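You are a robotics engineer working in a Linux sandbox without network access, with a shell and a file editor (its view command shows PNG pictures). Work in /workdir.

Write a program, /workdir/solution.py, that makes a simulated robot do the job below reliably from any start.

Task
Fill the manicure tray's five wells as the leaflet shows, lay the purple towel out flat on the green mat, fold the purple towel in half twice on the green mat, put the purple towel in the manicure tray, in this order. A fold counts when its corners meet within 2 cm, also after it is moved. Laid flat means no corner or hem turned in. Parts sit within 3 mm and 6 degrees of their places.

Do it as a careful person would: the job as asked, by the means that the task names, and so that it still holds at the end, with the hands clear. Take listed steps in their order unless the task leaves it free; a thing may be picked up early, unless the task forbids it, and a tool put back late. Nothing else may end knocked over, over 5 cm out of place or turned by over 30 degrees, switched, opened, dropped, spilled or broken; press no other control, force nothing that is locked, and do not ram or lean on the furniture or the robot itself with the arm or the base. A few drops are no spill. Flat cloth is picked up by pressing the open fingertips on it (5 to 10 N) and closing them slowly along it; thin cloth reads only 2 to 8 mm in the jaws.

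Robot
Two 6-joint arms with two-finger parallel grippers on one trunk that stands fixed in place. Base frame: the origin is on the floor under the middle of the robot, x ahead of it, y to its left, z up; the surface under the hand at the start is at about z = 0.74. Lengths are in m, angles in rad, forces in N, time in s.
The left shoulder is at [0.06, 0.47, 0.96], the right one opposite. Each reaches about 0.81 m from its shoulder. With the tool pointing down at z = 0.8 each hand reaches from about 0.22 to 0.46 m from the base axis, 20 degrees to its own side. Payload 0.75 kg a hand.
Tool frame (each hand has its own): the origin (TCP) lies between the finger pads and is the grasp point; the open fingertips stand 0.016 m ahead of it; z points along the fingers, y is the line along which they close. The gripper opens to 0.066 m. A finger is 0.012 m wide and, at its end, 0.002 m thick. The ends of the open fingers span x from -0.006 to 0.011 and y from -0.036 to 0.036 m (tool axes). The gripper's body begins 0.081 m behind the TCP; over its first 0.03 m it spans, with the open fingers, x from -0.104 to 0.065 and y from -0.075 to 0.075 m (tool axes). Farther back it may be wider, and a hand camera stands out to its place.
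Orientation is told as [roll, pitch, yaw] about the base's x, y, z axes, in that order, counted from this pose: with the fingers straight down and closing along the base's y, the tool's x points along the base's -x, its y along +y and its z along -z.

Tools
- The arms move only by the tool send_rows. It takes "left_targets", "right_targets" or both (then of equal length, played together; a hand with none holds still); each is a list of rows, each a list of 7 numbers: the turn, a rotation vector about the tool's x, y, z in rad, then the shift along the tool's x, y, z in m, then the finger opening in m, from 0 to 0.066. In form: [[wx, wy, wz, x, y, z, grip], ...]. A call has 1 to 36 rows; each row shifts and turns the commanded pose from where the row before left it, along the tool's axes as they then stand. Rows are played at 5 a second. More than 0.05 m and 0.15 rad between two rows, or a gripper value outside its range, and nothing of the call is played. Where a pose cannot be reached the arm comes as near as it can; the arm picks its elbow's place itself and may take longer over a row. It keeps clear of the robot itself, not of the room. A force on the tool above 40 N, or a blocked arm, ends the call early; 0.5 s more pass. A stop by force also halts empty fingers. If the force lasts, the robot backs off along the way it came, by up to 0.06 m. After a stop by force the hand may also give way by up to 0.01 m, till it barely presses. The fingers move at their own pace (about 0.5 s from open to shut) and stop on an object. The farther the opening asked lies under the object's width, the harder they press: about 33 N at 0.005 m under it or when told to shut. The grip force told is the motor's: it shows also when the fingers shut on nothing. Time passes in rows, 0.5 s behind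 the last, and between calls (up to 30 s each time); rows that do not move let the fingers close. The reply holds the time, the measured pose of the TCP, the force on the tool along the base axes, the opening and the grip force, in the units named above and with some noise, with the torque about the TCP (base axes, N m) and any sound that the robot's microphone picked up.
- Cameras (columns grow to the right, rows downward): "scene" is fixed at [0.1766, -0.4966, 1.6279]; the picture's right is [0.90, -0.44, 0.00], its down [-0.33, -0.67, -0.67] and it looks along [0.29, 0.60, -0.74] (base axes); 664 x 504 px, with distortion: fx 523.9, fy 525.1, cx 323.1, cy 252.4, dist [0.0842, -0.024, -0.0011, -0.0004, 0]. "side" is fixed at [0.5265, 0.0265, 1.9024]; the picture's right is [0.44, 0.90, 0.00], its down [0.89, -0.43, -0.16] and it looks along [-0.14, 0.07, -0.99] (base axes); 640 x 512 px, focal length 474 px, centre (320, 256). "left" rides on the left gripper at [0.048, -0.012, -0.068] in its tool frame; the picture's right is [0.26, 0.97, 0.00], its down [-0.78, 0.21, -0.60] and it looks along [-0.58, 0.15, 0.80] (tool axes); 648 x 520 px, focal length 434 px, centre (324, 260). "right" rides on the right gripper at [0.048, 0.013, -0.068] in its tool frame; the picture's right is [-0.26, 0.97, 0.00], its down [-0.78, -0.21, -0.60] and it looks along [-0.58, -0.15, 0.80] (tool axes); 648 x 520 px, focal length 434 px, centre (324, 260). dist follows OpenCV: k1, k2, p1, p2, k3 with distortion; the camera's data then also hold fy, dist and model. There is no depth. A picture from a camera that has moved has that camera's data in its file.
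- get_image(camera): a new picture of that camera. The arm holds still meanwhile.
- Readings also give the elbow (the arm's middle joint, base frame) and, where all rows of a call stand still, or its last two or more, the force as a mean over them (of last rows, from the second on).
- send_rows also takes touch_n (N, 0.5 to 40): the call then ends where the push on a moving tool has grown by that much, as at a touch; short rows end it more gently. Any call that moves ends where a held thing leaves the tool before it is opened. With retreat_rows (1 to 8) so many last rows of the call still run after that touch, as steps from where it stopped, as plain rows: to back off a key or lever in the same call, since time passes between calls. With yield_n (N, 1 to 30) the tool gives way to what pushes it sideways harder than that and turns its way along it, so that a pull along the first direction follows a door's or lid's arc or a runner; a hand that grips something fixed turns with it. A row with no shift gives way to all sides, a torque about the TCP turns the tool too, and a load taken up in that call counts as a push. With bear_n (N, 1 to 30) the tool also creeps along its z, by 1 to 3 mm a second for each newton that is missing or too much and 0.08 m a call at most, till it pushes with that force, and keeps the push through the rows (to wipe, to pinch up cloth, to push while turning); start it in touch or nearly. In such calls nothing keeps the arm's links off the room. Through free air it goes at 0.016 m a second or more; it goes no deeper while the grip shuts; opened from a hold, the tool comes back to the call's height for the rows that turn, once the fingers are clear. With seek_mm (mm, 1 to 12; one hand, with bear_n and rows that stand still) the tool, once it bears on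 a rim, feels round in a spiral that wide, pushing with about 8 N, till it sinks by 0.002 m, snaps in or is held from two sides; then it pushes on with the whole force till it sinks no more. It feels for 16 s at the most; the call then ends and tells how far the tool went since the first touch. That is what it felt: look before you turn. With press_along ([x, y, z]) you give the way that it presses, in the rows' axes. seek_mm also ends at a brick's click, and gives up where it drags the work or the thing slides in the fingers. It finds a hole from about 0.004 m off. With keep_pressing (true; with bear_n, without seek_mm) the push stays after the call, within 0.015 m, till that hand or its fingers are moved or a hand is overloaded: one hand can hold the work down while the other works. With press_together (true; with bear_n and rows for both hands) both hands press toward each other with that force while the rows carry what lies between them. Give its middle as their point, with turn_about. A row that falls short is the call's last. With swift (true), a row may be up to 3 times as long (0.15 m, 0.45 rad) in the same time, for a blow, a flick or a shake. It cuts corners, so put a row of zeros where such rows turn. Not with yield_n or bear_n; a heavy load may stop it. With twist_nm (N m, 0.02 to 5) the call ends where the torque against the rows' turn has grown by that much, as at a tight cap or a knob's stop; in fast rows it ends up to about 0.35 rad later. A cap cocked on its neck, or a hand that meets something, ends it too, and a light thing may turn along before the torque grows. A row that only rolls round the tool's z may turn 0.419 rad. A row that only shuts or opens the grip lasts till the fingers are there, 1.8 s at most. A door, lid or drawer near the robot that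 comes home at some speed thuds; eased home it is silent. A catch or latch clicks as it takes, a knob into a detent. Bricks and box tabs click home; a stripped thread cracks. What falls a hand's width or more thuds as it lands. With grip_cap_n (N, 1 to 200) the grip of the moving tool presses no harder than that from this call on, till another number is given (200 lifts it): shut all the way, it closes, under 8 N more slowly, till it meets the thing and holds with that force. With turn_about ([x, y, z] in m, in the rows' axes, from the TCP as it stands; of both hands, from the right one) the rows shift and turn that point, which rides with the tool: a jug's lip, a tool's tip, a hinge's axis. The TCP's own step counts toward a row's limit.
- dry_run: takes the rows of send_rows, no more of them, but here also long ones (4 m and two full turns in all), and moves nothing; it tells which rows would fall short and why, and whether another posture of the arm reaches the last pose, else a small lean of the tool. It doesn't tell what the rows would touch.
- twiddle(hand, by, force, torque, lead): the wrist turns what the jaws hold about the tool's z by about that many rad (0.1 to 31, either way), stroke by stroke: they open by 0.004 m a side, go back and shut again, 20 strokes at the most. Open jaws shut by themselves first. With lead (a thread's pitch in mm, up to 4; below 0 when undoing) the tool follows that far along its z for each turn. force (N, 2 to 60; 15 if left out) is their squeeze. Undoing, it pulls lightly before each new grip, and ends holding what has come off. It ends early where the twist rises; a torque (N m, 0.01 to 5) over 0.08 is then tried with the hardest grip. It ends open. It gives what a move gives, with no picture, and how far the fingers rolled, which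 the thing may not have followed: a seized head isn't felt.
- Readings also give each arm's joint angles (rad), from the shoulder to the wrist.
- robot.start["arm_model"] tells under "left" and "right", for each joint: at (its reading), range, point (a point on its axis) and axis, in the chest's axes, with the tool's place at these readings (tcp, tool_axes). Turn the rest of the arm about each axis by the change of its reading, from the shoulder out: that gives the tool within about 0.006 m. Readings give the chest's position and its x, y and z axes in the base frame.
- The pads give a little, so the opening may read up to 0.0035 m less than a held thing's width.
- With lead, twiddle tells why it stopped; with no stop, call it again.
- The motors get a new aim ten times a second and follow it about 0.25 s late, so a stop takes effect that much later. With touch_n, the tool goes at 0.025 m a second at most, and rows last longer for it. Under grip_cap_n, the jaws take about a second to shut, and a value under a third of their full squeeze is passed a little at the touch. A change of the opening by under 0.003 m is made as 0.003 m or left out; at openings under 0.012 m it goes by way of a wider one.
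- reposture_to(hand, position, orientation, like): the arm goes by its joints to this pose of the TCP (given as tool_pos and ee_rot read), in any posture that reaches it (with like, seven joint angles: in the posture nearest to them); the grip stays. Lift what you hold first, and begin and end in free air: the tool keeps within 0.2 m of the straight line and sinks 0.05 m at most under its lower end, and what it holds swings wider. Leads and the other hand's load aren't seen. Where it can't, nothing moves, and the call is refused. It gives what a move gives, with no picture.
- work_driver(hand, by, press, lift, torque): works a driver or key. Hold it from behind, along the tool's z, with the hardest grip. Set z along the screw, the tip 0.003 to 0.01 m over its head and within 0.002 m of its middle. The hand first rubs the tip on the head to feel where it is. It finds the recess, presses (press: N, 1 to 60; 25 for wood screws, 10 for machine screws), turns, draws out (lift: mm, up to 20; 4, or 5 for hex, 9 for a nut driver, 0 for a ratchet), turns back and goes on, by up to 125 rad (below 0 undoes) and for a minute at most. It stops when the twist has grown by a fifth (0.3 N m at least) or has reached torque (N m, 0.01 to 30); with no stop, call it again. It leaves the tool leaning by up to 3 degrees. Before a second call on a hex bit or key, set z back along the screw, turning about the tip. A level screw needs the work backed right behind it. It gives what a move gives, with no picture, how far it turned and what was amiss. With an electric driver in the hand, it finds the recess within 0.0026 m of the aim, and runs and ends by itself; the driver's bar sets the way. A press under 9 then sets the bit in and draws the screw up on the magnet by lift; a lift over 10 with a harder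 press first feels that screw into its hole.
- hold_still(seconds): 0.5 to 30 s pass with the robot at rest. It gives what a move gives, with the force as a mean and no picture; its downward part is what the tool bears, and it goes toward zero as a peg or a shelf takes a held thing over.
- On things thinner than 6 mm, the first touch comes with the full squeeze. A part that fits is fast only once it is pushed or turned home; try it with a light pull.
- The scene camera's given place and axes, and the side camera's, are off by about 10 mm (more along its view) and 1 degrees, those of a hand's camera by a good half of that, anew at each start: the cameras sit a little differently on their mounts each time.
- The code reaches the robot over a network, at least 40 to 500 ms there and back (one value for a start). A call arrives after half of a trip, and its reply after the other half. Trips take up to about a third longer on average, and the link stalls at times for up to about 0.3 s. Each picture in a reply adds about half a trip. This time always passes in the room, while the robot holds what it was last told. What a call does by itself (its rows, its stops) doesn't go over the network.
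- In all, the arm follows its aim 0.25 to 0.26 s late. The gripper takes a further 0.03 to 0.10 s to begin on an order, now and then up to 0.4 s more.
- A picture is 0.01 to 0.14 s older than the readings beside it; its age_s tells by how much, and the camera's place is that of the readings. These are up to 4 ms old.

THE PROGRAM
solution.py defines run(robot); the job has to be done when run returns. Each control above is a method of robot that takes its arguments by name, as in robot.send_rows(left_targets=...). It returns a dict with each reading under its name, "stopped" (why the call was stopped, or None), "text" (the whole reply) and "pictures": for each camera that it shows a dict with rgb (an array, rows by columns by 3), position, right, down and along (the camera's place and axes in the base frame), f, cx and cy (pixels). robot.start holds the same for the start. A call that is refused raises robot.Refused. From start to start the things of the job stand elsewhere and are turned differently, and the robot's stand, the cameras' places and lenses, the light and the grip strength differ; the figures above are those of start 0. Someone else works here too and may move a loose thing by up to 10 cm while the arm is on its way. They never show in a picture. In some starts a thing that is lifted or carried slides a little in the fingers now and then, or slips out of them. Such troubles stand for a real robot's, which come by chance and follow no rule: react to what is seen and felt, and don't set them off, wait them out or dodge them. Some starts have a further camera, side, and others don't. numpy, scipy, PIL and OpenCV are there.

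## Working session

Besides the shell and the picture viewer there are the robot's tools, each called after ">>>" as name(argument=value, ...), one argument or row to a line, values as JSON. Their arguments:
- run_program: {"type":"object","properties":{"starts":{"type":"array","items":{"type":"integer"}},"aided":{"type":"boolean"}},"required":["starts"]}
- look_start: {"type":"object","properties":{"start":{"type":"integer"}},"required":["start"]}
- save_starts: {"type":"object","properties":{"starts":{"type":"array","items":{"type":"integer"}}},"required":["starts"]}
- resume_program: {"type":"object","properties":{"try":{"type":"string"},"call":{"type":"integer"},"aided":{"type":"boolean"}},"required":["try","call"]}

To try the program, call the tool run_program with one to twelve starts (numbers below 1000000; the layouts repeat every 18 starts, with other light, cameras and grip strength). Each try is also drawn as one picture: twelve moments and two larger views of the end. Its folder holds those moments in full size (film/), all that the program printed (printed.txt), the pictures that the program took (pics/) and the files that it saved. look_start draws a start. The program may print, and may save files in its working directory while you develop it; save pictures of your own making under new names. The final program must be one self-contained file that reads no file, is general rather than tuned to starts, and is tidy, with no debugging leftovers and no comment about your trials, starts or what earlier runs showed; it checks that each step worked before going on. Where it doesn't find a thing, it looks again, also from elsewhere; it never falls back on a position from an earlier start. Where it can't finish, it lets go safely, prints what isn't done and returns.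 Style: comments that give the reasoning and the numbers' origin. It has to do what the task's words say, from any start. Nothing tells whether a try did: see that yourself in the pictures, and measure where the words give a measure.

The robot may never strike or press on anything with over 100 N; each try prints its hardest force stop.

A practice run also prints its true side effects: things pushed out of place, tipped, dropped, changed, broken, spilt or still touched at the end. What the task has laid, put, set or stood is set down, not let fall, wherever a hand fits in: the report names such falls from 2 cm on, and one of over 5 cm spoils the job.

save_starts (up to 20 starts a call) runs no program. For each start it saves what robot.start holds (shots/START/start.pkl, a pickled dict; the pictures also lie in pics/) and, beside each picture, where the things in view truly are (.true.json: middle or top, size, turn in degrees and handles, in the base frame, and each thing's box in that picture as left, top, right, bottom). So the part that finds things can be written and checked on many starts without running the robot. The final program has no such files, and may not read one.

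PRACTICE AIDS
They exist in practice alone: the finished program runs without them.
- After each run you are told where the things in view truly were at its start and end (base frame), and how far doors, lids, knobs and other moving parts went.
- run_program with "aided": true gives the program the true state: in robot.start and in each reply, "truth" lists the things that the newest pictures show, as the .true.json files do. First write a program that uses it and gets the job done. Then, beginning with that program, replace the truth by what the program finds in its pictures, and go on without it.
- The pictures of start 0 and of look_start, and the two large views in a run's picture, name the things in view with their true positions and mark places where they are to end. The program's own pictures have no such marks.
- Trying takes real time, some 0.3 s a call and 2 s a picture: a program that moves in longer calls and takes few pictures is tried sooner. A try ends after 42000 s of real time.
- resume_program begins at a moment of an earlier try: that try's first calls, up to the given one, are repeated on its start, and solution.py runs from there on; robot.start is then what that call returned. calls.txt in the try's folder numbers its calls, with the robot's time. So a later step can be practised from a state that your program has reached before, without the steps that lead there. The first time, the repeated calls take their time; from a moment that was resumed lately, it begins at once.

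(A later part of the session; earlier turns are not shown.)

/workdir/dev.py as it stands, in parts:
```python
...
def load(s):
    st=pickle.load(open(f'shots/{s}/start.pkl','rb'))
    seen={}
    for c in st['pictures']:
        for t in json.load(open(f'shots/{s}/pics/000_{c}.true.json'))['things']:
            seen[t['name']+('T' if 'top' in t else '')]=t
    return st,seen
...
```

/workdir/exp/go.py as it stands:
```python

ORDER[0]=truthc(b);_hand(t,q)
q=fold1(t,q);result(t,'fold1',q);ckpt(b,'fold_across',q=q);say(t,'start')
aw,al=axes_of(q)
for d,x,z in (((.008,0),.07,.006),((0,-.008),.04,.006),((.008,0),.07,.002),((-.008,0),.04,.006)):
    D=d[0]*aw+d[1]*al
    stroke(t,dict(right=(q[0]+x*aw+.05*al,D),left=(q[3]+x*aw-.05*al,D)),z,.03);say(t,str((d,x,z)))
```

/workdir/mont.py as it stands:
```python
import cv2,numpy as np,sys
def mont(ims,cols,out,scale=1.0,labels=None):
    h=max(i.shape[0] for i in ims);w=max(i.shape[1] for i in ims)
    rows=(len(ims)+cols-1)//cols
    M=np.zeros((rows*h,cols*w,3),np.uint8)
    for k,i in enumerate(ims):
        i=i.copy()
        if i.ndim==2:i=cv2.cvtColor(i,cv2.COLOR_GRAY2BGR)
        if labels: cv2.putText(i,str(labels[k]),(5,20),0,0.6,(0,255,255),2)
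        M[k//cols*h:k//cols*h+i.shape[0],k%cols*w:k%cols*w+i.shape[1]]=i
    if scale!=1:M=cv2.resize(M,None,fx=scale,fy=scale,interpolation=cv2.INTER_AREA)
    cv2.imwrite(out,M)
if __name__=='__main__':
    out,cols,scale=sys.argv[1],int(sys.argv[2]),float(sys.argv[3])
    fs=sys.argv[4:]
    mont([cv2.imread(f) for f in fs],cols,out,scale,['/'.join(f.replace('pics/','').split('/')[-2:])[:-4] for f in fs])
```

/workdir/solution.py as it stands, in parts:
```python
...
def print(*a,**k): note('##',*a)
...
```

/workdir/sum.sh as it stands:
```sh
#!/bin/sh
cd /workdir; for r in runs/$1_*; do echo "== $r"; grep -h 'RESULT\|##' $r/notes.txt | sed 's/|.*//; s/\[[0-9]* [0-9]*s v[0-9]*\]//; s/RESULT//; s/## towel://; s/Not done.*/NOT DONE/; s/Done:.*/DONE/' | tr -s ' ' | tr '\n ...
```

```bash
cd /workdir && cat zoom.py; cat dev.py; C=1 python3 show.py 3 0.8 075_44 255:258 075_43 218:221
```

```text
"""zoom.py cols halfsize_m run idx:corner ... : crops round true corners"""
import sys,os
from dev import *
G={};exec(lib(),G);globals().update({k:v for k,v in G.items() if k[:2]!='__'})
ims=[];lab=[];H=float(sys.argv[2]);S=int(os.environ.get('S',400))
for a in sys.argv[3:]:
    if '_' in a: V=views_of(a.replace('_','_start'),G);r=a;continue
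    i,k=map(int,a.split(':'));v=V[i];C=np.array(v.e['truth']['purple towel']['own_corners'])
    c=v.project(C[k:k+1])[0];h=H/v.pixel_size(C[k]);s=S/2/h
    M=np.array([[s,0,S/2-s*c[0]],[0,s,S/2-s*c[1]]]);im=cv2.warpAffine(v.bgr,M,(S,S),flags=cv2.INTER_CUBIC)
    im=(255*(im/255.)**.75).astype(np.uint8)
    for j,q in enumerate(v.project(C)*s+M[:,2]): dots(im,q,(0,255,0),2)
    for pts,col in v.e.get('pts',[]):
        if len(pts)<10: dots(im,v.project(np.array(pts))*s+M[:,2],col,2)
    ims.append(im);lab.append(f'{r} {i}')
mont(ims,int(sys.argv[1]),'v/m.png',1,lab)
import json,pickle,cv2,numpy as np
from mont import mont
def load(s):
    st=pickle.load(open(f'shots/{s}/start.pkl','rb'))
    seen={}
    for c in st['pictures']:
        for t in json.load(open(f'shots/{s}/pics/000_{c}.true.json'))['things']:
            seen[t['name']+('T' if 'top' in t else '')]=t
    return st,seen
def loadpic(path):
    p=json.load(open(path[:-4]+'.json')); p={k:(np.array(v) if isinstance(v,list) else v) for k,v in p.items()}
    p['rgb']=cv2.imread(path)[:,:,::-1].copy(); return p
def proj(p,P):
    R=np.array([p['right'],p['down'],p['along']]); X=(np.array(P)-p['position'])@R.T
    x=X[:,:2]/X[:,2:]
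    if 'dist' in p:
        k1,k2,p1,p2,k3=p['dist']; r2=(x**2).sum(1,keepdims=True)
        x=x*(1+k1*r2+k2*r2**2)
    return x*[p['f'],p.get('fy',p['f'])]+[p['cx'],p['cy']],X[:,2]
def rect(c,size,yaw,z,n=40):
    a=np.radians(yaw);R=np.array([[np.cos(a),-np.sin(a)],[np.sin(a),np.cos(a)]])
    C=np.array([[1,1],[1,-1],[-1,-1],[-1,1],[1,1]])*np.array(size[:2])/2@R.T+c[:2]
    P=np.vstack([np.linspace(C[i],C[i+1],n) for i in range(4)])
    return np.c_[P,np.full(len(P),z)]
import glob,os
def lib():
    return ''.join(open(f).read() for f in sorted(glob.glob('/workdir/src/*.py')))
def views_of(run,G):
    L=pickle.load(open(f'/workdir/runs/{run}/log.pkl','rb'))
    class A:
        log=L
        def __len__(s):return len(L)
        def __getitem__(s,i):
            e=L[i];p=dict(e['pic']);p['rgb']=cv2.imdecode(p['rgb'],1)
            v=G['View'](e['cam'],p,e['gains']);v.pose=G['Pose'](*e['pose']);v.hidden=np.unpackbits(e['hidden'])[:v.shape[0]*v.shape[1]].reshape(v.shape)>0
            v.joints=e["joints"];x=e["x"][e["slot"]["tray"]];v.tray=G["Pose"]([x[0],x[1],.74],G["turn_z"](x[2]));v.e=e;v.bgr=p['rgb'][:,:,::-1].copy();v.idx=i;return v
    return A()
def dots(im,P,c=(0,0,255),r=1):
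    for q in np.reshape(P,(-1,2)): cv2.circle(im,tuple(np.clip(np.round(q),-1e4,1e4).astype(int).tolist()),r,c,-1)
    return im
```

View /workdir/v/m.png

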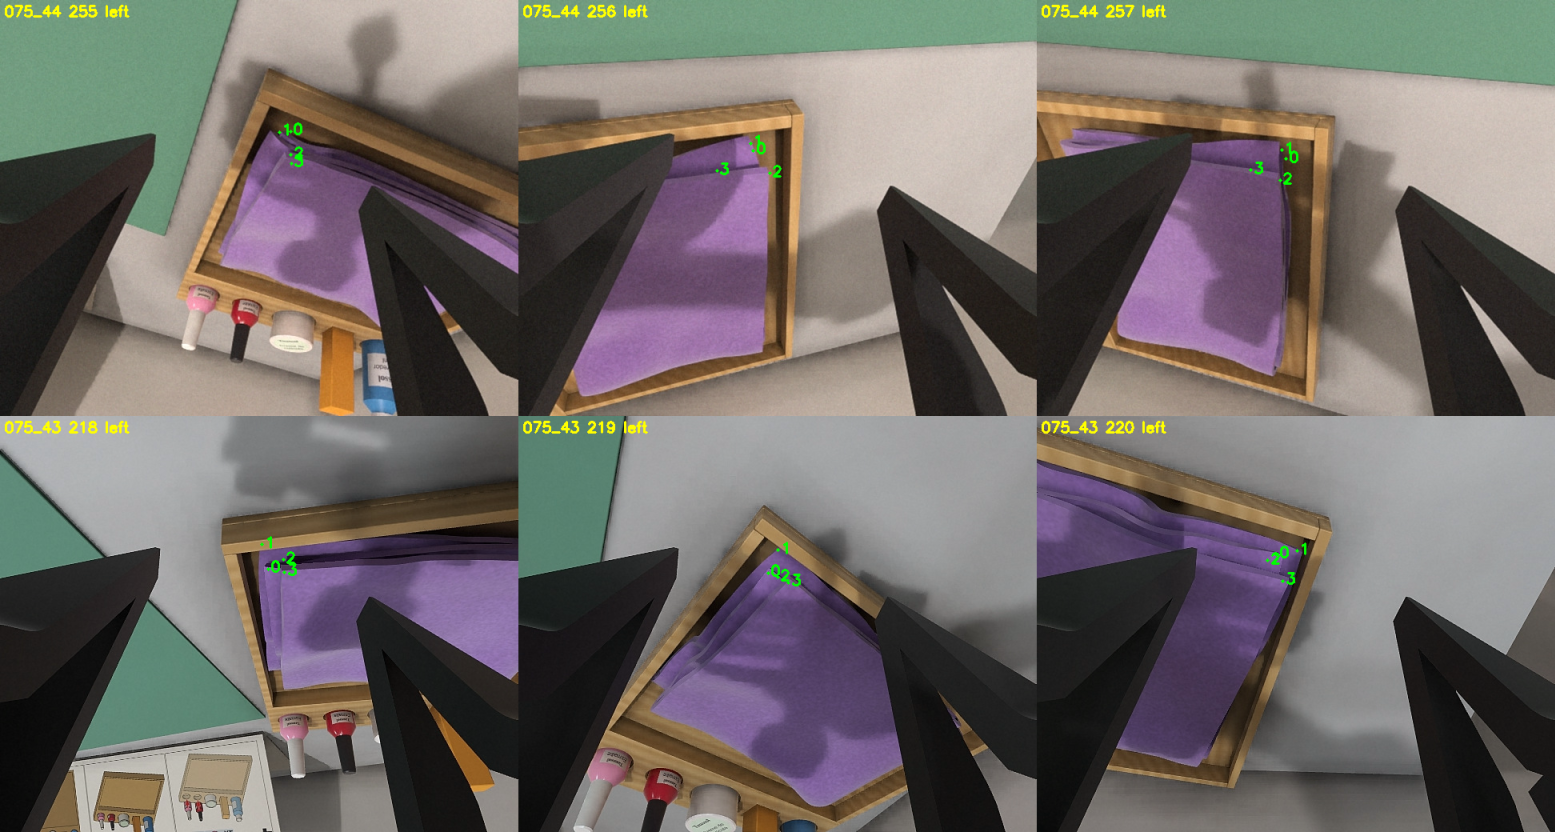

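```bash
cd /workdir && ls -t exp/e*.py | head -20 | tr '\n' ' '; echo; grep -l "fold_edge\|fold edge\|def stow" exp/*.py runs/0[3-6]*/solution.py | tr '\n' ' '; echo; for r in runs/0[456]*; do n=$(grep -c "RESULT \(stow\|even\|lift\)" $r/notes.txt 2>/dev/null); [ "$n" != "0" ] && echo -n "$r:$n "; done; echo; cat exp/e16.py; python3 - <<'E'
from dev import *
for s in range(18):
    st,T=load(s)
    t=T['manicure tray'];print(s,t['centre'][:2],t['yaw'],T['green matT']['top'][:2])
E
```

```text
exp/e18.py exp/e17.py exp/e15.py exp/e16.py exp/e14.py exp/e12.py exp/e13.py exp/e9.py exp/e11.py exp/e10.py exp/e8.py exp/e7.py exp/e6.py exp/e4.py exp/e5.py exp/e3.py exp/e2.py exp/e1.py 
exp/e8.py runs/030_start5/solution.py runs/031_start5/solution.py runs/032_start5/solution.py runs/033_start5/solution.py runs/034_start5/solution.py runs/035_start5/solution.py runs/036_start5/solution.py runs/037_start5/solution.py runs/038_start5/solution.py runs/039_start5/solution.py runs/040_start5/solution.py runs/041_start5/solution.py runs/042_start5/solution.py runs/043_start18/solution.py runs/043_start19/solution.py runs/043_start20/solution.py runs/043_start24/solution.py runs/043_start27/solution.py runs/043_start31/solution.py runs/043_start33/solution.py runs/044_start27/solution.py runs/045_start31/solution.py runs/046_start27/solution.py runs/047_start31/solution.py runs/048_start27/solution.py runs/049_start27/solution.py runs/050_start27/solution.py runs/051_start27/solution.py runs/052_start27/solution.py runs/053_start27/solution.py runs/054_start20/solution.py runs/054_start22/solution.py runs/054_start23/solution.py runs/054_start26/solution.py runs/054_start30/solution.py runs/054_start31/solution.py runs/054_start35/solution.py runs/055_start31/solution.py runs/056_start31/solution.py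 runs/057_start27/solution.py runs/058_start27/solution.py runs/059_start22/solution.py runs/060_start31/solution.py runs/061_start31/solution.py runs/062_start31/solution.py runs/063_start31/solution.py runs/064_start31/solution.py runs/065_start11/solution.py runs/065_start14/solution.py runs/065_start17/solution.py runs/065_start28/solution.py runs/065_start32/solution.py runs/065_start34/solution.py runs/065_start7/solution.py runs/066_start36/solution.py runs/066_start37/solution.py runs/066_start38/solution.py runs/066_start39/solution.py runs/066_start40/solution.py runs/066_start41/solution.py runs/066_start42/solution.py runs/067_start7/solution.py runs/068_start7/solution.py runs/069_start7/solution.py 
runs/042_start5:1 runs/043_start18:2 runs/043_start19:4 runs/043_start24:2 runs/043_start27:4 runs/043_start31:4 runs/043_start33:3 runs/045_start31:1 runs/047_start31:1 runs/054_start20:4 runs/054_start23:2 runs/054_start26:4 runs/054_start30:3 runs/054_start31:4 runs/054_start35:4 runs/055_start31:2 runs/056_start31:2 runs/065_start11:1 runs/065_start14:1 runs/065_start28:1 runs/065_start32:2 runs/065_start34:3 runs/065_start7:1 runs/066_start36:1 runs/066_start41:1 
@spied
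def run(robot):
    VERB.clear()
    L=open('/workdir/queue.txt').read().strip().split('\n');open('/workdir/queue.txt','w').write('\n'.join(L[1:]));note('VAR',L[0]);OFF,ST=eval(L[0])
    b,tag,ex=restore(robot);t=Towel(b);h=t.hands;rig=b.rig;q=ex['q'];k='left'
    c,way=q[0],unit(q[2]-q[0])
    def say(tag):
        rig.look('right');D=(truthc(b)[TRUTH['order']]-at_height(c,.74))*1000;D[:,:2]=D[:,:2]@np.array([way,left_of(way)]).T
        n=(rig.tool(k).outer(NIP)-at_height(c,.74))*1000
        note(tag,'w%.1f'%(rig.width(k)*1000),'nip %d,%d,%d'%(n[:2]@way,n[:2]@left_of(way),n[2]),'F',rig.reply[k+'_contact_force'],*[','.join('%d'%round(x) for x in d) for d in D])
    plan=h.pinch_plan(k,c+OFF*way,way,4,.25);o=plan.opening
    R=turn(.012/o*at_height(left_of(plan.across),0.))@plan.wide.R;pin=c+(OFF+.05)*way;note('off',wrap(heading(plan.across)-heading(way)),R[2])
    T=[h.astride(at_height(pin+plan.across*(d-w*o),MAT_Z+rise),plan.across,R,w*o,roll) for w,d,rise,roll in ST]
    b.travel({k:T[0].shifted(UP*.09),'right':b.hub('right')},TABLE_Z+.16,grips={k:o});rig.creep({k:T[0].shifted(UP*.03)},[.5,1.]);z=h.press_down({k:T[0]},.03)[k];say('down')
    rig.follow({k:[x.shifted(UP*z) for x in T[1:]]},.002,grips={k:0},grip_cap_n=200,rest=3);say('shut')
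    h.holding[k]=wrap(h.yaw(k)-heading(plan.across));rig.trim[k][:]=0
    rig.follow({k:[T[-1].shifted(UP*.045)]},.012)
    t.swing_packet(c,way,[(.105,.12)],step=.018);say('one')
SPYPICS=[]
0 [0.509, 0.556] 1.0 [0.461, 0.17]
1 [0.589, 0.523] -87.0 [0.511, 0.12]
2 [0.6, 0.46] 2.0 [0.561, 0.07]
3 [0.649, 0.455] 0.0 [0.561, 0.07]
4 [0.643, 0.522] 1.0 [0.511, 0.12]
5 [0.559, 0.52] -3.0 [0.511, 0.12]
6 [0.542, 0.47] -5.0 [0.461, 0.07]
7 [0.541, 0.471] -14.0 [0.461, 0.07]
8 [0.641, 0.512] 1.0 [0.511, 0.12]
9 [0.643, 0.477] 88.0 [0.511, 0.07]
10 [0.6, 0.519] 5.0 [0.511, 0.12]
11 [0.605, 0.463] 6.0 [0.561, 0.07]
12 [0.646, 0.513] 93.0 [0.511, 0.12]
13 [0.521, 0.48] -82.0 [0.461, 0.07]
14 [0.622, 0.486] -1.0 [0.561, 0.07]
15 [0.522, 0.473] 172.0 [0.461, 0.07]
16 [0.585, 0.473] -15.0 [0.511, 0.07]
17 [0.526, 0.468] 2.0 [0.461, 0.07]
```

```bash
cd /workdir && for e in e13 e14; do echo "--- $e"; cat exp/$e.py | cut -c1-260; done; for r in runs/04[5-9]* runs/05[0-3]* runs/05[5-9]* runs/06[0-4]*; do echo "$r: $(grep -h 'restored\|VAR' $r/notes.txt | cut -c12-70 | tr '\n' ' ') $(grep -h 'RESULT' $r/notes.txt | sed 's/|.*//; s/.*RESULT//' | tr '\n' ';' | cut -c1-150)"; done
```

```text
--- e13
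def lift(self,corners,point,way,L,layers=3,deeper=0,move=(0,0)):
    hands, side, b = self.hands, "left", self.bench
    def carry(stops, lean, **options):
        hands.carry({side: [at_height(point + ahead * way, MAT_Z + z) for ahead, z in stops]},{side: heading(way)}, {side: lean * way}, **options)
        self.rig.look('right');note('high',tw())
    hands.pinch({side: hands.pinch_plan(side, point, way, layers, 0.25, deeper=deeper)})
    c=corners.mean(0);post=np.array([c[0]-.1,c[1]-.3,MAT_Z+.22]);h=heading(c-post[:2])
    b.travel({'right':hands.pose_at('right',post,h,.6*towards(h))});self.rig.look('right')
    carry([(.42*L,.48*L),(.7*L,.8*L)],0,step=.018)
    carry([(.94*L,L+.015),(.94*L,L+.05)],0,step=.018,rest=3)
    point=point+move
    carry([(1.25*L,L+.0),(1.0*L,.75*L),(.7*L,.55*L)],.25,step=.012)
    carry([(.46*L,.35*L),(.06,.05)],.5,step=.012)
    hands.settle({side: b.ground(point + 0.03 * way) + UP * 0.018})
    hands.let_go({side: -0.6 * way})
    self.rig.look('right')
    q=self.see(round_about(c+move, 0.12), 0.28, MAT_Z + 0.014).quad()
    result(self,'even',q);return q
@spied
def run(robot):
    VERB.clear()
    b,tag,ex=restore(robot);t=Towel(b);q=ex['q'];result(t,'fold2',q)
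    for n in range(2):
        away,along=axes_of(q)
        q=lift(t,q,q[2:].mean(0),-along,.2)
SPYPICS=[]
--- e14
@spied
def run(robot):
    VERB.clear()
    b,tag,ex=restore(robot);t=Towel(b);h=t.hands;rig=b.rig;k='left'
    def say(tag): note(tag,'w%.1f f%.0f'%(rig.width(k)*1000,rig.reply[k+'_finger_force']),'F',rig.reply[k+'_contact_force'],'M',rig.reply[k+'_torque'],'miss',rig.miss(k)*1000)
    def go(edge,inw,single,stages):
        plan=h.pinch_plan(k,np.array(edge),unit(inw),2,.01);R=turn(.004/plan.opening*at_height(left_of(plan.across),0.))@plan.wide.R;o=plan.opening;pin=edge+unit(inw)*.035
        T=[h.astride(at_height(pin-plan.across*w*o,MAT_Z+rise),plan.across,R,w*o,roll) for w,rise,roll in stages]
        b.travel({k:T[0].shifted(UP*.09),'right':b.hub('right')},TABLE_Z+.16,grips={k:o});rig.creep({k:T[0].shifted(UP*.03)},[.5,1.]);z=h.press_down({k:T[0]},.03)[k];say('down')
        try:
            for s in np.linspace(0,1,7)[1:] if single else [1.]:
                rig.follow({k:[T[0].blend(T[1],s).shifted(UP*z)]},.0021,grips={k:o*(1-s/2)},grip_cap_n=200);say('%.2f'%s)
        except Setback: say('stopped')
        rig.follow({k:[rig.aim[k].shifted(UP*.05)]},.01)
    NEW=((1,0,.122),(.5,0,.22));OLD=((1,0,.089),(.5,.0012,.111))
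    for e in ([.40,.33],[.36,.25]):
        go(e,[.1,-1],0,NEW)
    go([.40,.33],[.1,-1],1,NEW)
    go([.40,.33],[.1,-1],0,OLD)
    go([.40,.33],[.1,-1],1,OLD)
    go([.463,.114],[-.1,-1],0,NEW)
SPYPICS=[]
runs/045_start31: estored even_out 990.0 990.2 0.0020000000000000018   even A 177,15 B 0,10 B-A -80,-18 SPREAD 177 ;
runs/046_start27: estored fold_across 1059.6 1059.8 0.0   fold2 A 7,-6 B 5,29 B-A 18,-1 SPREAD 29 ;
runs/047_start31: estored even_out 990.0 990.2 0.0020000000000000018   even A 17,4 B 2,13 B-A 5,-11 SPREAD 20 ;
runs/048_start27: estored fold_across 1059.6 1059.8 0.0   fold2 A 6,-6 B 0,30 B-A 24,0 SPREAD 32 ;
runs/049_start27: estored fold_across 1059.6 1059.8 0.0   fold2 A 6,-6 B 15,24 B-A 54,-1 SPREAD 64 ;
runs/050_start27: estored fold_across 1059.6 1059.8 0.0   fold2 A 7,-6 B 5,25 B-A 17,-13 SPREAD 34 ;
runs/051_start27: estored fold_across 1059.6 1059.8 0.0   fold2 A 7,-6 B 6,23 B-A 5,1 SPREAD 24 ;
runs/052_start27: estored fold_across 1059.6 1059.8 0.0   fold2 A 6,-6 B 7,28 B-A -2,16 SPREAD 33 ;
runs/053_start27: estored fold_across 1059.6 1059.8 0.0   fold2 A 6,-5 B 2,50 B-A 20,1 SPREAD 50 ;
runs/055_start31: estored even_out 990.0 990.2 0.0020000000000000018   fold2 A 11,-2 B 4,19 B-A 6,2 SPREAD 19 ; even A 33,77 B -16,34 B-A -10,-32 SPREAD 89 ; even A 58,102 B -22,36 B-A -7,-52 SPREAD 124 ;
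runs/056_start31: estored even_out 990.0 990.2 0.0020000000000000018   fold2 A 11,-2 B 4,19 B-A 6,2 SPREAD 19 ; even A 27,7 B -13,32 B-A -7,2 SPREAD 34 ; even A 25,-1 B -24,40 B-A -10,8 SPREAD 47 ;
runs/057_start27: estored fold_across 1059.6 1059.8 0.0   fold2 A 6,-6 B -1,26 B-A 5,-12 SPREAD 29 ;
runs/058_start27: estored fold_across 1059.6 1059.8 0.0   fold2 A 6,-7 B 0,25 B-A 3,-12 SPREAD 29 ;
runs/059_start22: estored open_out 555.1 555.6 0.0020000000000000018  
runs/060_start31: estored even_out 990.0 990.2 0.0020000000000000018        measured 19.4;
runs/061_start31: estored even_out 990.0 990.2 0.0020000000000000018  
runs/062_start31: AR .016,((1,0,0,.1875),(0,0,.0072,.28)) estored even_out 990.0 990.2 0.0020000000000000018  
runs/063_start31: AR .008,((1,0,0,.1875),(0,0,.002,.28)) estored even_out 990.0 990.2 0.0020000000000000018  
runs/064_start31: AR .012,((1,0,0,.1875),(0,0,.004,.5)) estored even_out 990.0 990.2 0.0020000000000000018  
```

```bash
cd /workdir && ./sum.sh 065; ./sum.sh 066; grep -n "def lift_packet" -A8 runs/065_start7/solution.py runs/066_start36/solution.py | grep pinch | cut -c1-220
```

```text
== runs/065_start11

 +1; fold1 A 4,1 B 10,1 ; fold2 A 10,1 B 6,18 B-A 5,-4 SPREAD 19 ; measured 18.2; stow A 90,1 B 10,11 B-A -36,-10 SPREAD 90 ; measured 17.9; ## DONE;

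== runs/065_start14

 +1; fold1 A 3,1 B 5,3 ; fold2 A 3,1 B 1,15 B-A 6,3 SPREAD 15 ; measured 17.1; stow A 5,5 B -8,13 B-A 7,-4 SPREAD 16 ; measured 17.2; ## DONE;

== runs/065_start17
 the move was stopped: stopped in row 4 (left hand): the held thing left the tool; the commanded pose is now the measured one;
 -1; fold1 A 5,2 B 6,2 ; fold2 A 6,2 B 3,15 B-A -5,3 SPREAD 15 ; measured 15.8; not all of its layers are in the fingers;
 -1; fold1 A 6,-2 B 8,3 ; fold2 A 6,-1 B 6,17 B-A -2,2 SPREAD 18 ; measured 20.2; not all of its layers are in the fingers; ## NOT DONE;

== runs/065_start28

 +1; fold1 A 9,0 B 6,3 ; fold2 A 9,2 B 2,16 B-A 1,1 SPREAD 16 ; measured 16.0; stow A 8,7 B -5,14 B-A -2,-1 SPREAD 15 ; measured 14.9; ## DONE;

== runs/065_start32
 ## nail buffer: it did not go down into its well;
 -1; fold1 A 0,0 B 8,3 ; fold2 A 1,0 B 8,16 B-A 4,1 SPREAD 18 ; measured 20.0; even A 4,1 B 2,12 B-A 7,-3 SPREAD 12 ; measured 16.3; stow A 4,8 B 0,10 B-A 2,-7 SPREAD 16 ; measured 10.0; ## DONE;

== runs/065_start34

 +1; fold1 A 2,-3 B 5,-1 ; fold2 A 2,-3 B 6,22 B-A 20,-15 SPREAD 33 ; measured 34.4; its corners do not meet;
 -1; fold1 A 3,-2 B 3,1 ; fold2 A 4,-1 B 6,17 B-A 8,-12 SPREAD 22 ; measured 27.7; even A 6,6 B -5,11 B-A 6,-26 SPREAD 35 ; measured 35.2; its corners do not meet;
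 -1; fold1 A 3,1 B 4,4 ; fold2 A 4,1 B 10,21 B-A 8,3 SPREAD 24 ; measured 28.0; even A 5,9 B 5,9 B-A 8,-12 SPREAD 21 ; measured 11.2; stow A -1,10 B -1,11 B-A 8,-12 SPREAD 24 ; measured 20.1; its corners have come apart in the tray; ## NOT DONE;

== runs/065_start7

 +1; fold1 A 9,-5 B 2,-5 ; fold2 A 9,-5 B 9,22 B-A 7,9 SPREAD 24 ; measured 26.6; it does not lie neatly folded;
 -1; fold1 A 8,3 B 8,7 ; fold2 A 9,2 B 7,16 B-A 2,0 SPREAD 17 ; measured 17.0; stow A 3,7 B 3,10 B-A 2,-5 SPREAD 14 ; measured 12.4; ## DONE;

== runs/066_start36

 -1; fold1 A 5,0 B 8,2 ; fold2 A 6,0 B 5,17 B-A -1,3 SPREAD 18 ; measured 17.1; stow A 14,-3 B -3,14 B-A -12,-2 SPREAD 21 ; its corners cannot be made out;
 -1; fold1 A 10,0 B 6,3 ; fold2 A 9,-2 B 6,18 B-A -3,4 SPREAD 19 ; its corners cannot be made out;
 +1; fold1 A 5,-4 B 8,2 ; fold2 A 5,-4 B 16,30 B-A 10,6 SPREAD 34 ; measured 33.5; its corners do not meet;
 -1; fold1 A 5,3 B 12,3 ; fold2 A 5,3 B 20,26 B-A 3,6 SPREAD 33 ; measured 40.4; its corners do not meet; ## NOT DONE;

== runs/066_start37
 ## NOT DONE;

== runs/066_start38

 -1; fold1 A 4,2 B 5,5 ; fold2 A 4,2 B 3,16 B-A 3,1 SPREAD 16 ; measured 16.1; its bottom layer was left behind;
 -1; fold1 A 4,0 B 2,0 ; fold2 A 5,0 B 1,33 B-A -1,6 SPREAD 33 ; its corners cannot be made out;
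 +1; fold1 A -1,-2 B 5,3 ; it does not lie neatly folded;
 +1; fold1 A 3,-3 B 7,-1 ; it does not lie neatly folded; ## NOT DONE;

== runs/066_start39

 -1; the move was stopped: stopped in row 8 (left hand): the arm was blocked (upper arm on something outside); the commanded pose is now the measured one;
 +1; fold1 A 3,-2 B 1,-1 ; fold2 A 2,-3 B 4,24 B-A 12,12 SPREAD 28 ; measured 28.4; it does not lie neatly folded;
 -1; fold1 A 4,5 B 1,5 ; it does not lie neatly folded;
 +1; fold1 A 5,-6 B 4,-1 ; fold2 A 5,-6 B 7,25 B-A 25,7 SPREAD 34 ; measured 36.7; its corners do not meet; ## NOT DONE;

== runs/066_start40

 +1; fold1 A 6,-2 B 3,2 ; fold2 A 5,-2 B 9,25 B-A 13,20 SPREAD 37 ; measured 46.9; its corners do not meet; that part of the towel is out of reach;
 +1; fold1 A 3,-3 B -4,-2 ; fold2 A 3,-3 B -5,21 B-A -8,12 SPREAD 27 ; measured 26.9; the move was stopped: stopped in row 3 (left hand): the arm was blocked (forearm on the other arm); the commanded pose is now the measured one;
 +1; fold1 A 4,-4 B 4,-3 ; fold2 A 4,-4 B 5,27 B-A 11,25 SPREAD 42 ; measured 41.2; its corners do not meet; ## NOT DONE;

== runs/066_start41

 -1; fold1 A 3,3 B 5,6 ; fold2 A 4,3 B 4,15 B-A -3,2 SPREAD 15 ; its corners cannot be made out;
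 +1; fold1 A 1,-3 B 2,-1 ; it does not lie neatly folded;
 -1; fold1 A 5,-2 B 2,-1 ; fold2 A 6,-4 B 7,29 B-A 1,17 SPREAD 33 ; measured 33.0; its corners do not meet;
 -1; fold1 A 3,0 B 4,8 ; fold2 A 3,0 B 5,14 B-A 5,3 SPREAD 15 ; measured 14.1; stow A 0,8 B 3,11 B-A 9,-1 SPREAD 13 ; its corners cannot be made out; ## NOT DONE;

== runs/066_start42
 the move was stopped: stopped in row 2 (right hand): the force on the tool passed its limit at 40 N (the readings are from after the stop); the commanded pose is now the measured one;
 -1; fold1 A 15,-1 B 12,2 ; fold2 A 15,-1 B 9,16 B-A 0,6 SPREAD 18 ; measured 19.8; its bottom layer was left behind;
 -1; fold1 A -6,5 B 9,7 ; fold2 A -5,7 B 11,14 B-A 1,3 SPREAD 18 ; measured 29.7; its corners do not meet;
 -1; fold1 A 16,4 B 18,3 ; fold2 A 15,2 B 15,16 B-A -2,6 SPREAD 22 ; its corners cannot be made out; ## NOT DONE;

runs/065_start7/solution.py-2507-        self.hands.pinch({"left": self.hands.pinch_plan("left", corner + 0.009 * way, way, 4, 0.25)})
runs/066_start36/solution.py-2520-        self.hands.pinch({"left": self.hands.pinch_plan("left", corner + 0.01 * way, way, 4, 0.25)})
```

```bash
cd /workdir && ./sum.sh 075; grep -A22 "CKPT stow" runs/066_start36/notes.txt | cut -c1-170 | head -50
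```

```text
== runs/075_start37

 -1; fold1 A 4,9 B 8,10 ; fold2 A 4,8 B 6,9 B-A 3,3 SPREAD 14 ; measured 13.9; it does not lie neatly folded;
 +1; fold1 A 1,8 B 6,10 ; fold2 A 2,8 B 5,7 B-A 4,15 SPREAD 24 ; measured 25.0; its corners do not meet;
 +1; fold1 A 0,8 B 7,8 ; fold2 A 0,9 B 6,7 B-A 4,16 SPREAD 25 ; measured 27.3; its corners do not meet;
 -1; fold1 A 5,8 B 27,13 ; it does not lie neatly folded; ## NOT DONE;

== runs/075_start43
 the move was stopped: stopped in row 4 (left hand): the held thing left the tool; the commanded pose is now the measured one;
 +1; fold1 A -1,6 B 8,8 ; fold2 A 0,6 B 7,5 B-A 7,17 SPREAD 25 ; measured 30.5; its corners do not meet;
 +1; fold1 A 8,9 B 9,10 ; fold2 A 7,8 B 2,13 B-A 3,6 SPREAD 18 ; measured 18.8; even A 10,14 B -3,9 B-A 4,0 SPREAD 17 ; measured 16.4; stow A 12,12 B -7,8 B-A 1,1 SPREAD 17 ; measured 13.8; ## DONE;

== runs/075_start44

 +1; fold1 A 4,2 B 8,5 ; fold2 A 4,2 B 4,19 B-A 5,2 SPREAD 19 ; measured 19.4; it does not lie neatly folded;
 +1; fold1 A 14,-3 B 7,1 ; fold2 A 14,-5 B -2,21 B-A 0,8 SPREAD 22 ; measured 22.4; even A -7,-22 B -10,9 B-A -14,-14 SPREAD 32 ; measured 14.4; stow A 24,9 B -14,13 B-A -8,-11 SPREAD 28 ; measured 19.0; its corners have come apart in the tray;
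 -1; fold1 A 14,5 B -3,7 ; fold2 A 14,4 B -1,14 B-A -4,-1 SPREAD 15 ; measured 15.0; stow A 22,11 B -6,7 B-A -12,-8 SPREAD 28 ; measured 15.8; ## DONE;

== runs/075_start45

 -1; fold1 A 6,6 B 9,7 ; fold2 A 7,5 B 4,14 B-A -6,-2 SPREAD 16 ; measured 15.8; it does not lie neatly folded;
 +1; fold1 A 2,11 B 11,10 ; fold2 A 1,10 B 8,6 B-A 6,0 SPREAD 14 ; measured 22.0; it does not lie neatly folded; the towel is not in the fingers;
 +1; fold1 A 2,5 B 7,6 ; fold2 A 2,4 B 4,11 B-A 17,-7 SPREAD 21 ; measured 20.0; it does not lie neatly folded; ## NOT DONE;

== runs/075_start46

 +1; fold1 A -2,6 B 7,8 ; fold2 A -2,5 B -21,27 B-A 16,5 SPREAD 34 ; its corners cannot be made out;
 -1; fold1 A -8,12 B 20,13 ; fold2 A -7,13 B 19,2 B-A 14,3 SPREAD 27 ; measured 28.1; its corners do not meet;
 -1; fold1 A 22,10 B 33,9 ; fold2 A 23,9 B 30,13 B-A 2,-3 SPREAD 33 ; its corners cannot be made out;
 -1; fold1 A -5,1 B -29,5 ; fold2 A -6,2 B -28,13 B-A 15,6 SPREAD 32 ; measured 41.6; its corners do not meet; ## NOT DONE;

== runs/075_start47

 -1; fold1 A 8,5 B 22,9 ; fold2 A 11,6 B 18,20 B-A 7,0 SPREAD 26 ; measured 27.7; its corners do not meet;
 +1; fold1 A -1,4 B 9,4 ; fold2 A -1,4 B 15,-4 B-A 9,10 SPREAD 19 ; measured 23.5; it does not lie neatly folded;
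 -1; fold1 A -10,10 B 10,12 ; fold2 A -9,12 B 7,10 B-A 3,-9 SPREAD 20 ; measured 29.2; its corners do not meet;
 +1; fold1 A -1,4 B 8,4 ; fold2 A -1,4 B 7,6 B-A 9,29 SPREAD 36 ; measured 45.8; its corners do not meet; ## NOT DONE;

== runs/075_start48

 -1; fold1 A 8,8 B 20,6 ; fold2 A 8,7 B 18,13 B-A 6,-2 SPREAD 22 ; its corners cannot be made out;
 +1; fold1 A 1,6 B 5,7 ; fold2 A 1,6 B -4,17 B-A 18,-7 SPREAD 27 ; measured 24.7; its corners do not meet;
 +1; fold1 A 4,5 B 6,5 ; fold2 A 4,4 B -9,18 B-A 18,3 SPREAD 24 ; measured 38.5; its corners do not meet;
 +1; fold1 A 2,4 B 6,6 ; fold2 A 2,4 B 3,9 B-A 5,13 SPREAD 21 ; measured 22.5; it does not lie neatly folded; ## NOT DONE;

== runs/075_start49

 -1; fold1 A 1,9 B 15,7 ; fold2 A 3,9 B 11,11 B-A 13,0 SPREAD 22 ; measured 23.7; its bottom layer was left behind;
 -1; fold1 A 17,8 B 13,8 ; fold2 A 18,6 B 14,10 B-A 12,-1 SPREAD 29 ; measured 28.6; its corners do not meet; the towel is not in the fingers;
 +1; fold1 A 8,-1 B 10,3 ; fold2 A 7,-1 B 1,14 B-A 13,-1 SPREAD 18 ; measured 17.9; its bottom layer was left behind; ## NOT DONE;

[465 797s v145] CKPT stow
[475 819s v146]    down l w65.5 nip[331   8   8] miss[ 0 -2 -9] 
[476 823s v146]    shut l w9.6 nip[349  19  11] miss[  2  12 -14] 
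[477 825s v146]    up l w9.1 nip[347  36  32] miss[ 4 -4 19] 
[478 826s v146]    w 8.9
[481 834s v147]    w 8.9
[482 840s v147]    w 8.9
[486 848s v150]    w 8.6
[488 850s v150]    laid l w8.6 nip[427 485  23] miss[ 0 -2  1] 
[489 852s v150]    open l w26.6 nip[426 485  22] miss[ 0 -1  2] 
[493 861s v151] footprint 0.0300 396,444:93 569,617:100 541,434:102 424,627:114 | 400,457,10 395,447,24 394,461,28 413,452,9 open 0.26 top 34
[496 871s v152] footprint 0.0295 398,448:96 565,621:102 541,438:104 422,625:114 | 400,457,10 395,447,24 394,461,28 413,452,9 open 0.26 top 34
[496 871s v152] oblong [147.5 190.3 149.2 185.8] gap [-4.1  5.3]
[496 871s v152] RESULT stow A 14,-3 B -3,14 B-A -12,-2 SPREAD 21 | 16,5,9 3,9,10 -1,-2,24 -4,12,28 | 147,9 148,199 -1,186 turn -7
[502 884s v155] corners -2,-2,22 -4,13,25
[502 884s v155] ## towel: its corners cannot be made out
[503 886s v155]    open l w65.5 nip[401 422 100] miss[ 0  2 -6] r w65.8 nip[ 327 -372  253] miss[0 1 1] 
[508 900s v156] footprint 0.0308 571,621:99 400,442:99 547,434:102 432,631:117 | 400,457,10 395,447,24 394,461,28 413,452,9 open 0.26 top 34
[510 903s v157] footprint 0.0297 400,448:98 567,623:104 541,436:106 424,625:118 | 400,457,10 395,447,24 394,461,28 413,452,9 open 0.26 top 34
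[510 903s v157] flat? False [398.6 445.6] [545.2 435.1] [571.6 628.7] [421.8 633.4] [3.  3.3 6.1 7.3]
[510 903s v157] CKPT open_out
[521 919s v157]    down l w50.4 nip[416 458  13] miss[-3 -1 -8] 
[522 922s v157]    shut l w8.6 nip[436 469  13] miss[-3  3 -8] 
```

```bash
cd /workdir && for r in runs/06[0-4]* runs/06[7-9]* runs/07[0-46]*; do echo "$r $(stat -c %y $r/solution.py | cut -c12-19) $(stat -c %y $r/notes.txt | cut -c12-19) $(tail -1 $r/notes.txt)"; done; for r in 062 063 064; do cut -c1-200 runs/${r}_start31/notes.txt | grep -v "restored\|end real"; done
```

```text
runs/060_start31 11:51:45 11:54:45 [35 1075s v9] end real 179 cpu 5 MB 194
runs/061_start31 11:55:46 11:56:19 [12 1007s v4] end real 33 cpu 1 MB 132
runs/062_start31 11:57:50 11:58:44 [14 1011s v5] end real 53 cpu 1 MB 132
runs/063_start31 11:59:57 12:00:55 [14 1011s v5] end real 56 cpu 1 MB 133
runs/064_start31 12:02:45 12:03:50 [14 1011s v5] end real 63 cpu 1 MB 132
runs/067_start7 16:31:55 16:49:56 [25 724s v8] end real 1080 cpu 3 MB 225
runs/068_start7 16:59:31 17:01:20 [25 722s v8] end real 109 cpu 2 MB 225
runs/069_start7 17:06:56 17:08:37 [25 723s v8] end real 100 cpu 2 MB 226
runs/070_start7 17:09:01 17:10:26 [24 718s v8] end real 84 cpu 2 MB 226
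runs/071_start7 17:10:50 17:12:37 [25 726s v8] end real 106 cpu 2 MB 226
runs/072_start7 17:25:22 17:29:45 [58 782s v12] end real 262 cpu 4 MB 225
runs/073_start7 17:30:11 17:34:39 [59 788s v12] end real 267 cpu 4 MB 225
runs/074_start7 17:35:05 17:39:01 [58 784s v12] end real 235 cpu 3 MB 225
runs/076_start7 22:24:11 22:47:11 [52 759s v11] end real 1379 cpu 3 MB 238
[0 0s v0] VAR .016,((1,0,0,.1875),(0,0,.0072,.28))
[2 0s v2] off 0.0 [-0.4 -0.  -0.9]
[9 1002s v3] down w65.5 nip 30,-4,11 F [-1.3, -1.3, 12.7] 11,-7,6 5,3,13 5,-9,16 24,-1,25
[11 1007s v4] shut w9.9 nip 54,-6,13 F [3.7, -16.3, 8.6] 50,-16,9 47,2,27 45,-13,31 47,6,44
[13 1011s v4]    w 9.0
[14 1011s v5] one w9.0 nip 110,2,104 F [0.0, -0.8, -5.4] 103,-3,101 106,6,123 105,-9,122 111,4,140
[0 0s v0] VAR .008,((1,0,0,.1875),(0,0,.002,.28))
[2 0s v2] off 0.0 [-0.4  0.  -0.9]
[9 1002s v3] down w65.1 nip 24,-2,12 F [-5.9, 14.5, 16.3] 13,-3,6 8,7,13 7,-6,16 25,3,25
[11 1007s v4] shut w9.5 nip 42,-6,13 F [2.5, -15.8, 12.0] 39,-9,10 38,2,19 37,-11,24 40,-2,40
[13 1011s v4]    w 9.0
[14 1011s v5] one w9.0 nip 110,3,103 F [4.7, -8.7, -4.1] 106,3,101 108,9,114 107,-4,113 113,-2,129
[0 0s v0] VAR .012,((1,0,0,.1875),(0,0,.004,.5))
[2 0s v2] off 0.0 [-0.4  0.  -0.9]
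[9 1002s v3] down w64.9 nip 27,-2,12 F [-8.2, 19.4, 19.0] 11,-5,6 6,4,13 5,-9,16 23,0,25
[11 1007s v4] shut w9.5 nip 47,-5,12 F [-4.4, 8.2, 13.3] 37,-13,8 43,-1,17 38,-13,21 41,4,42
[13 1011s v4]    w 7.9
[14 1011s v5] one w7.9 nip 111,3,103 F [8.3, -12.0, -4.1] 8,7,6 108,5,114 105,-8,114 113,-1,137
```

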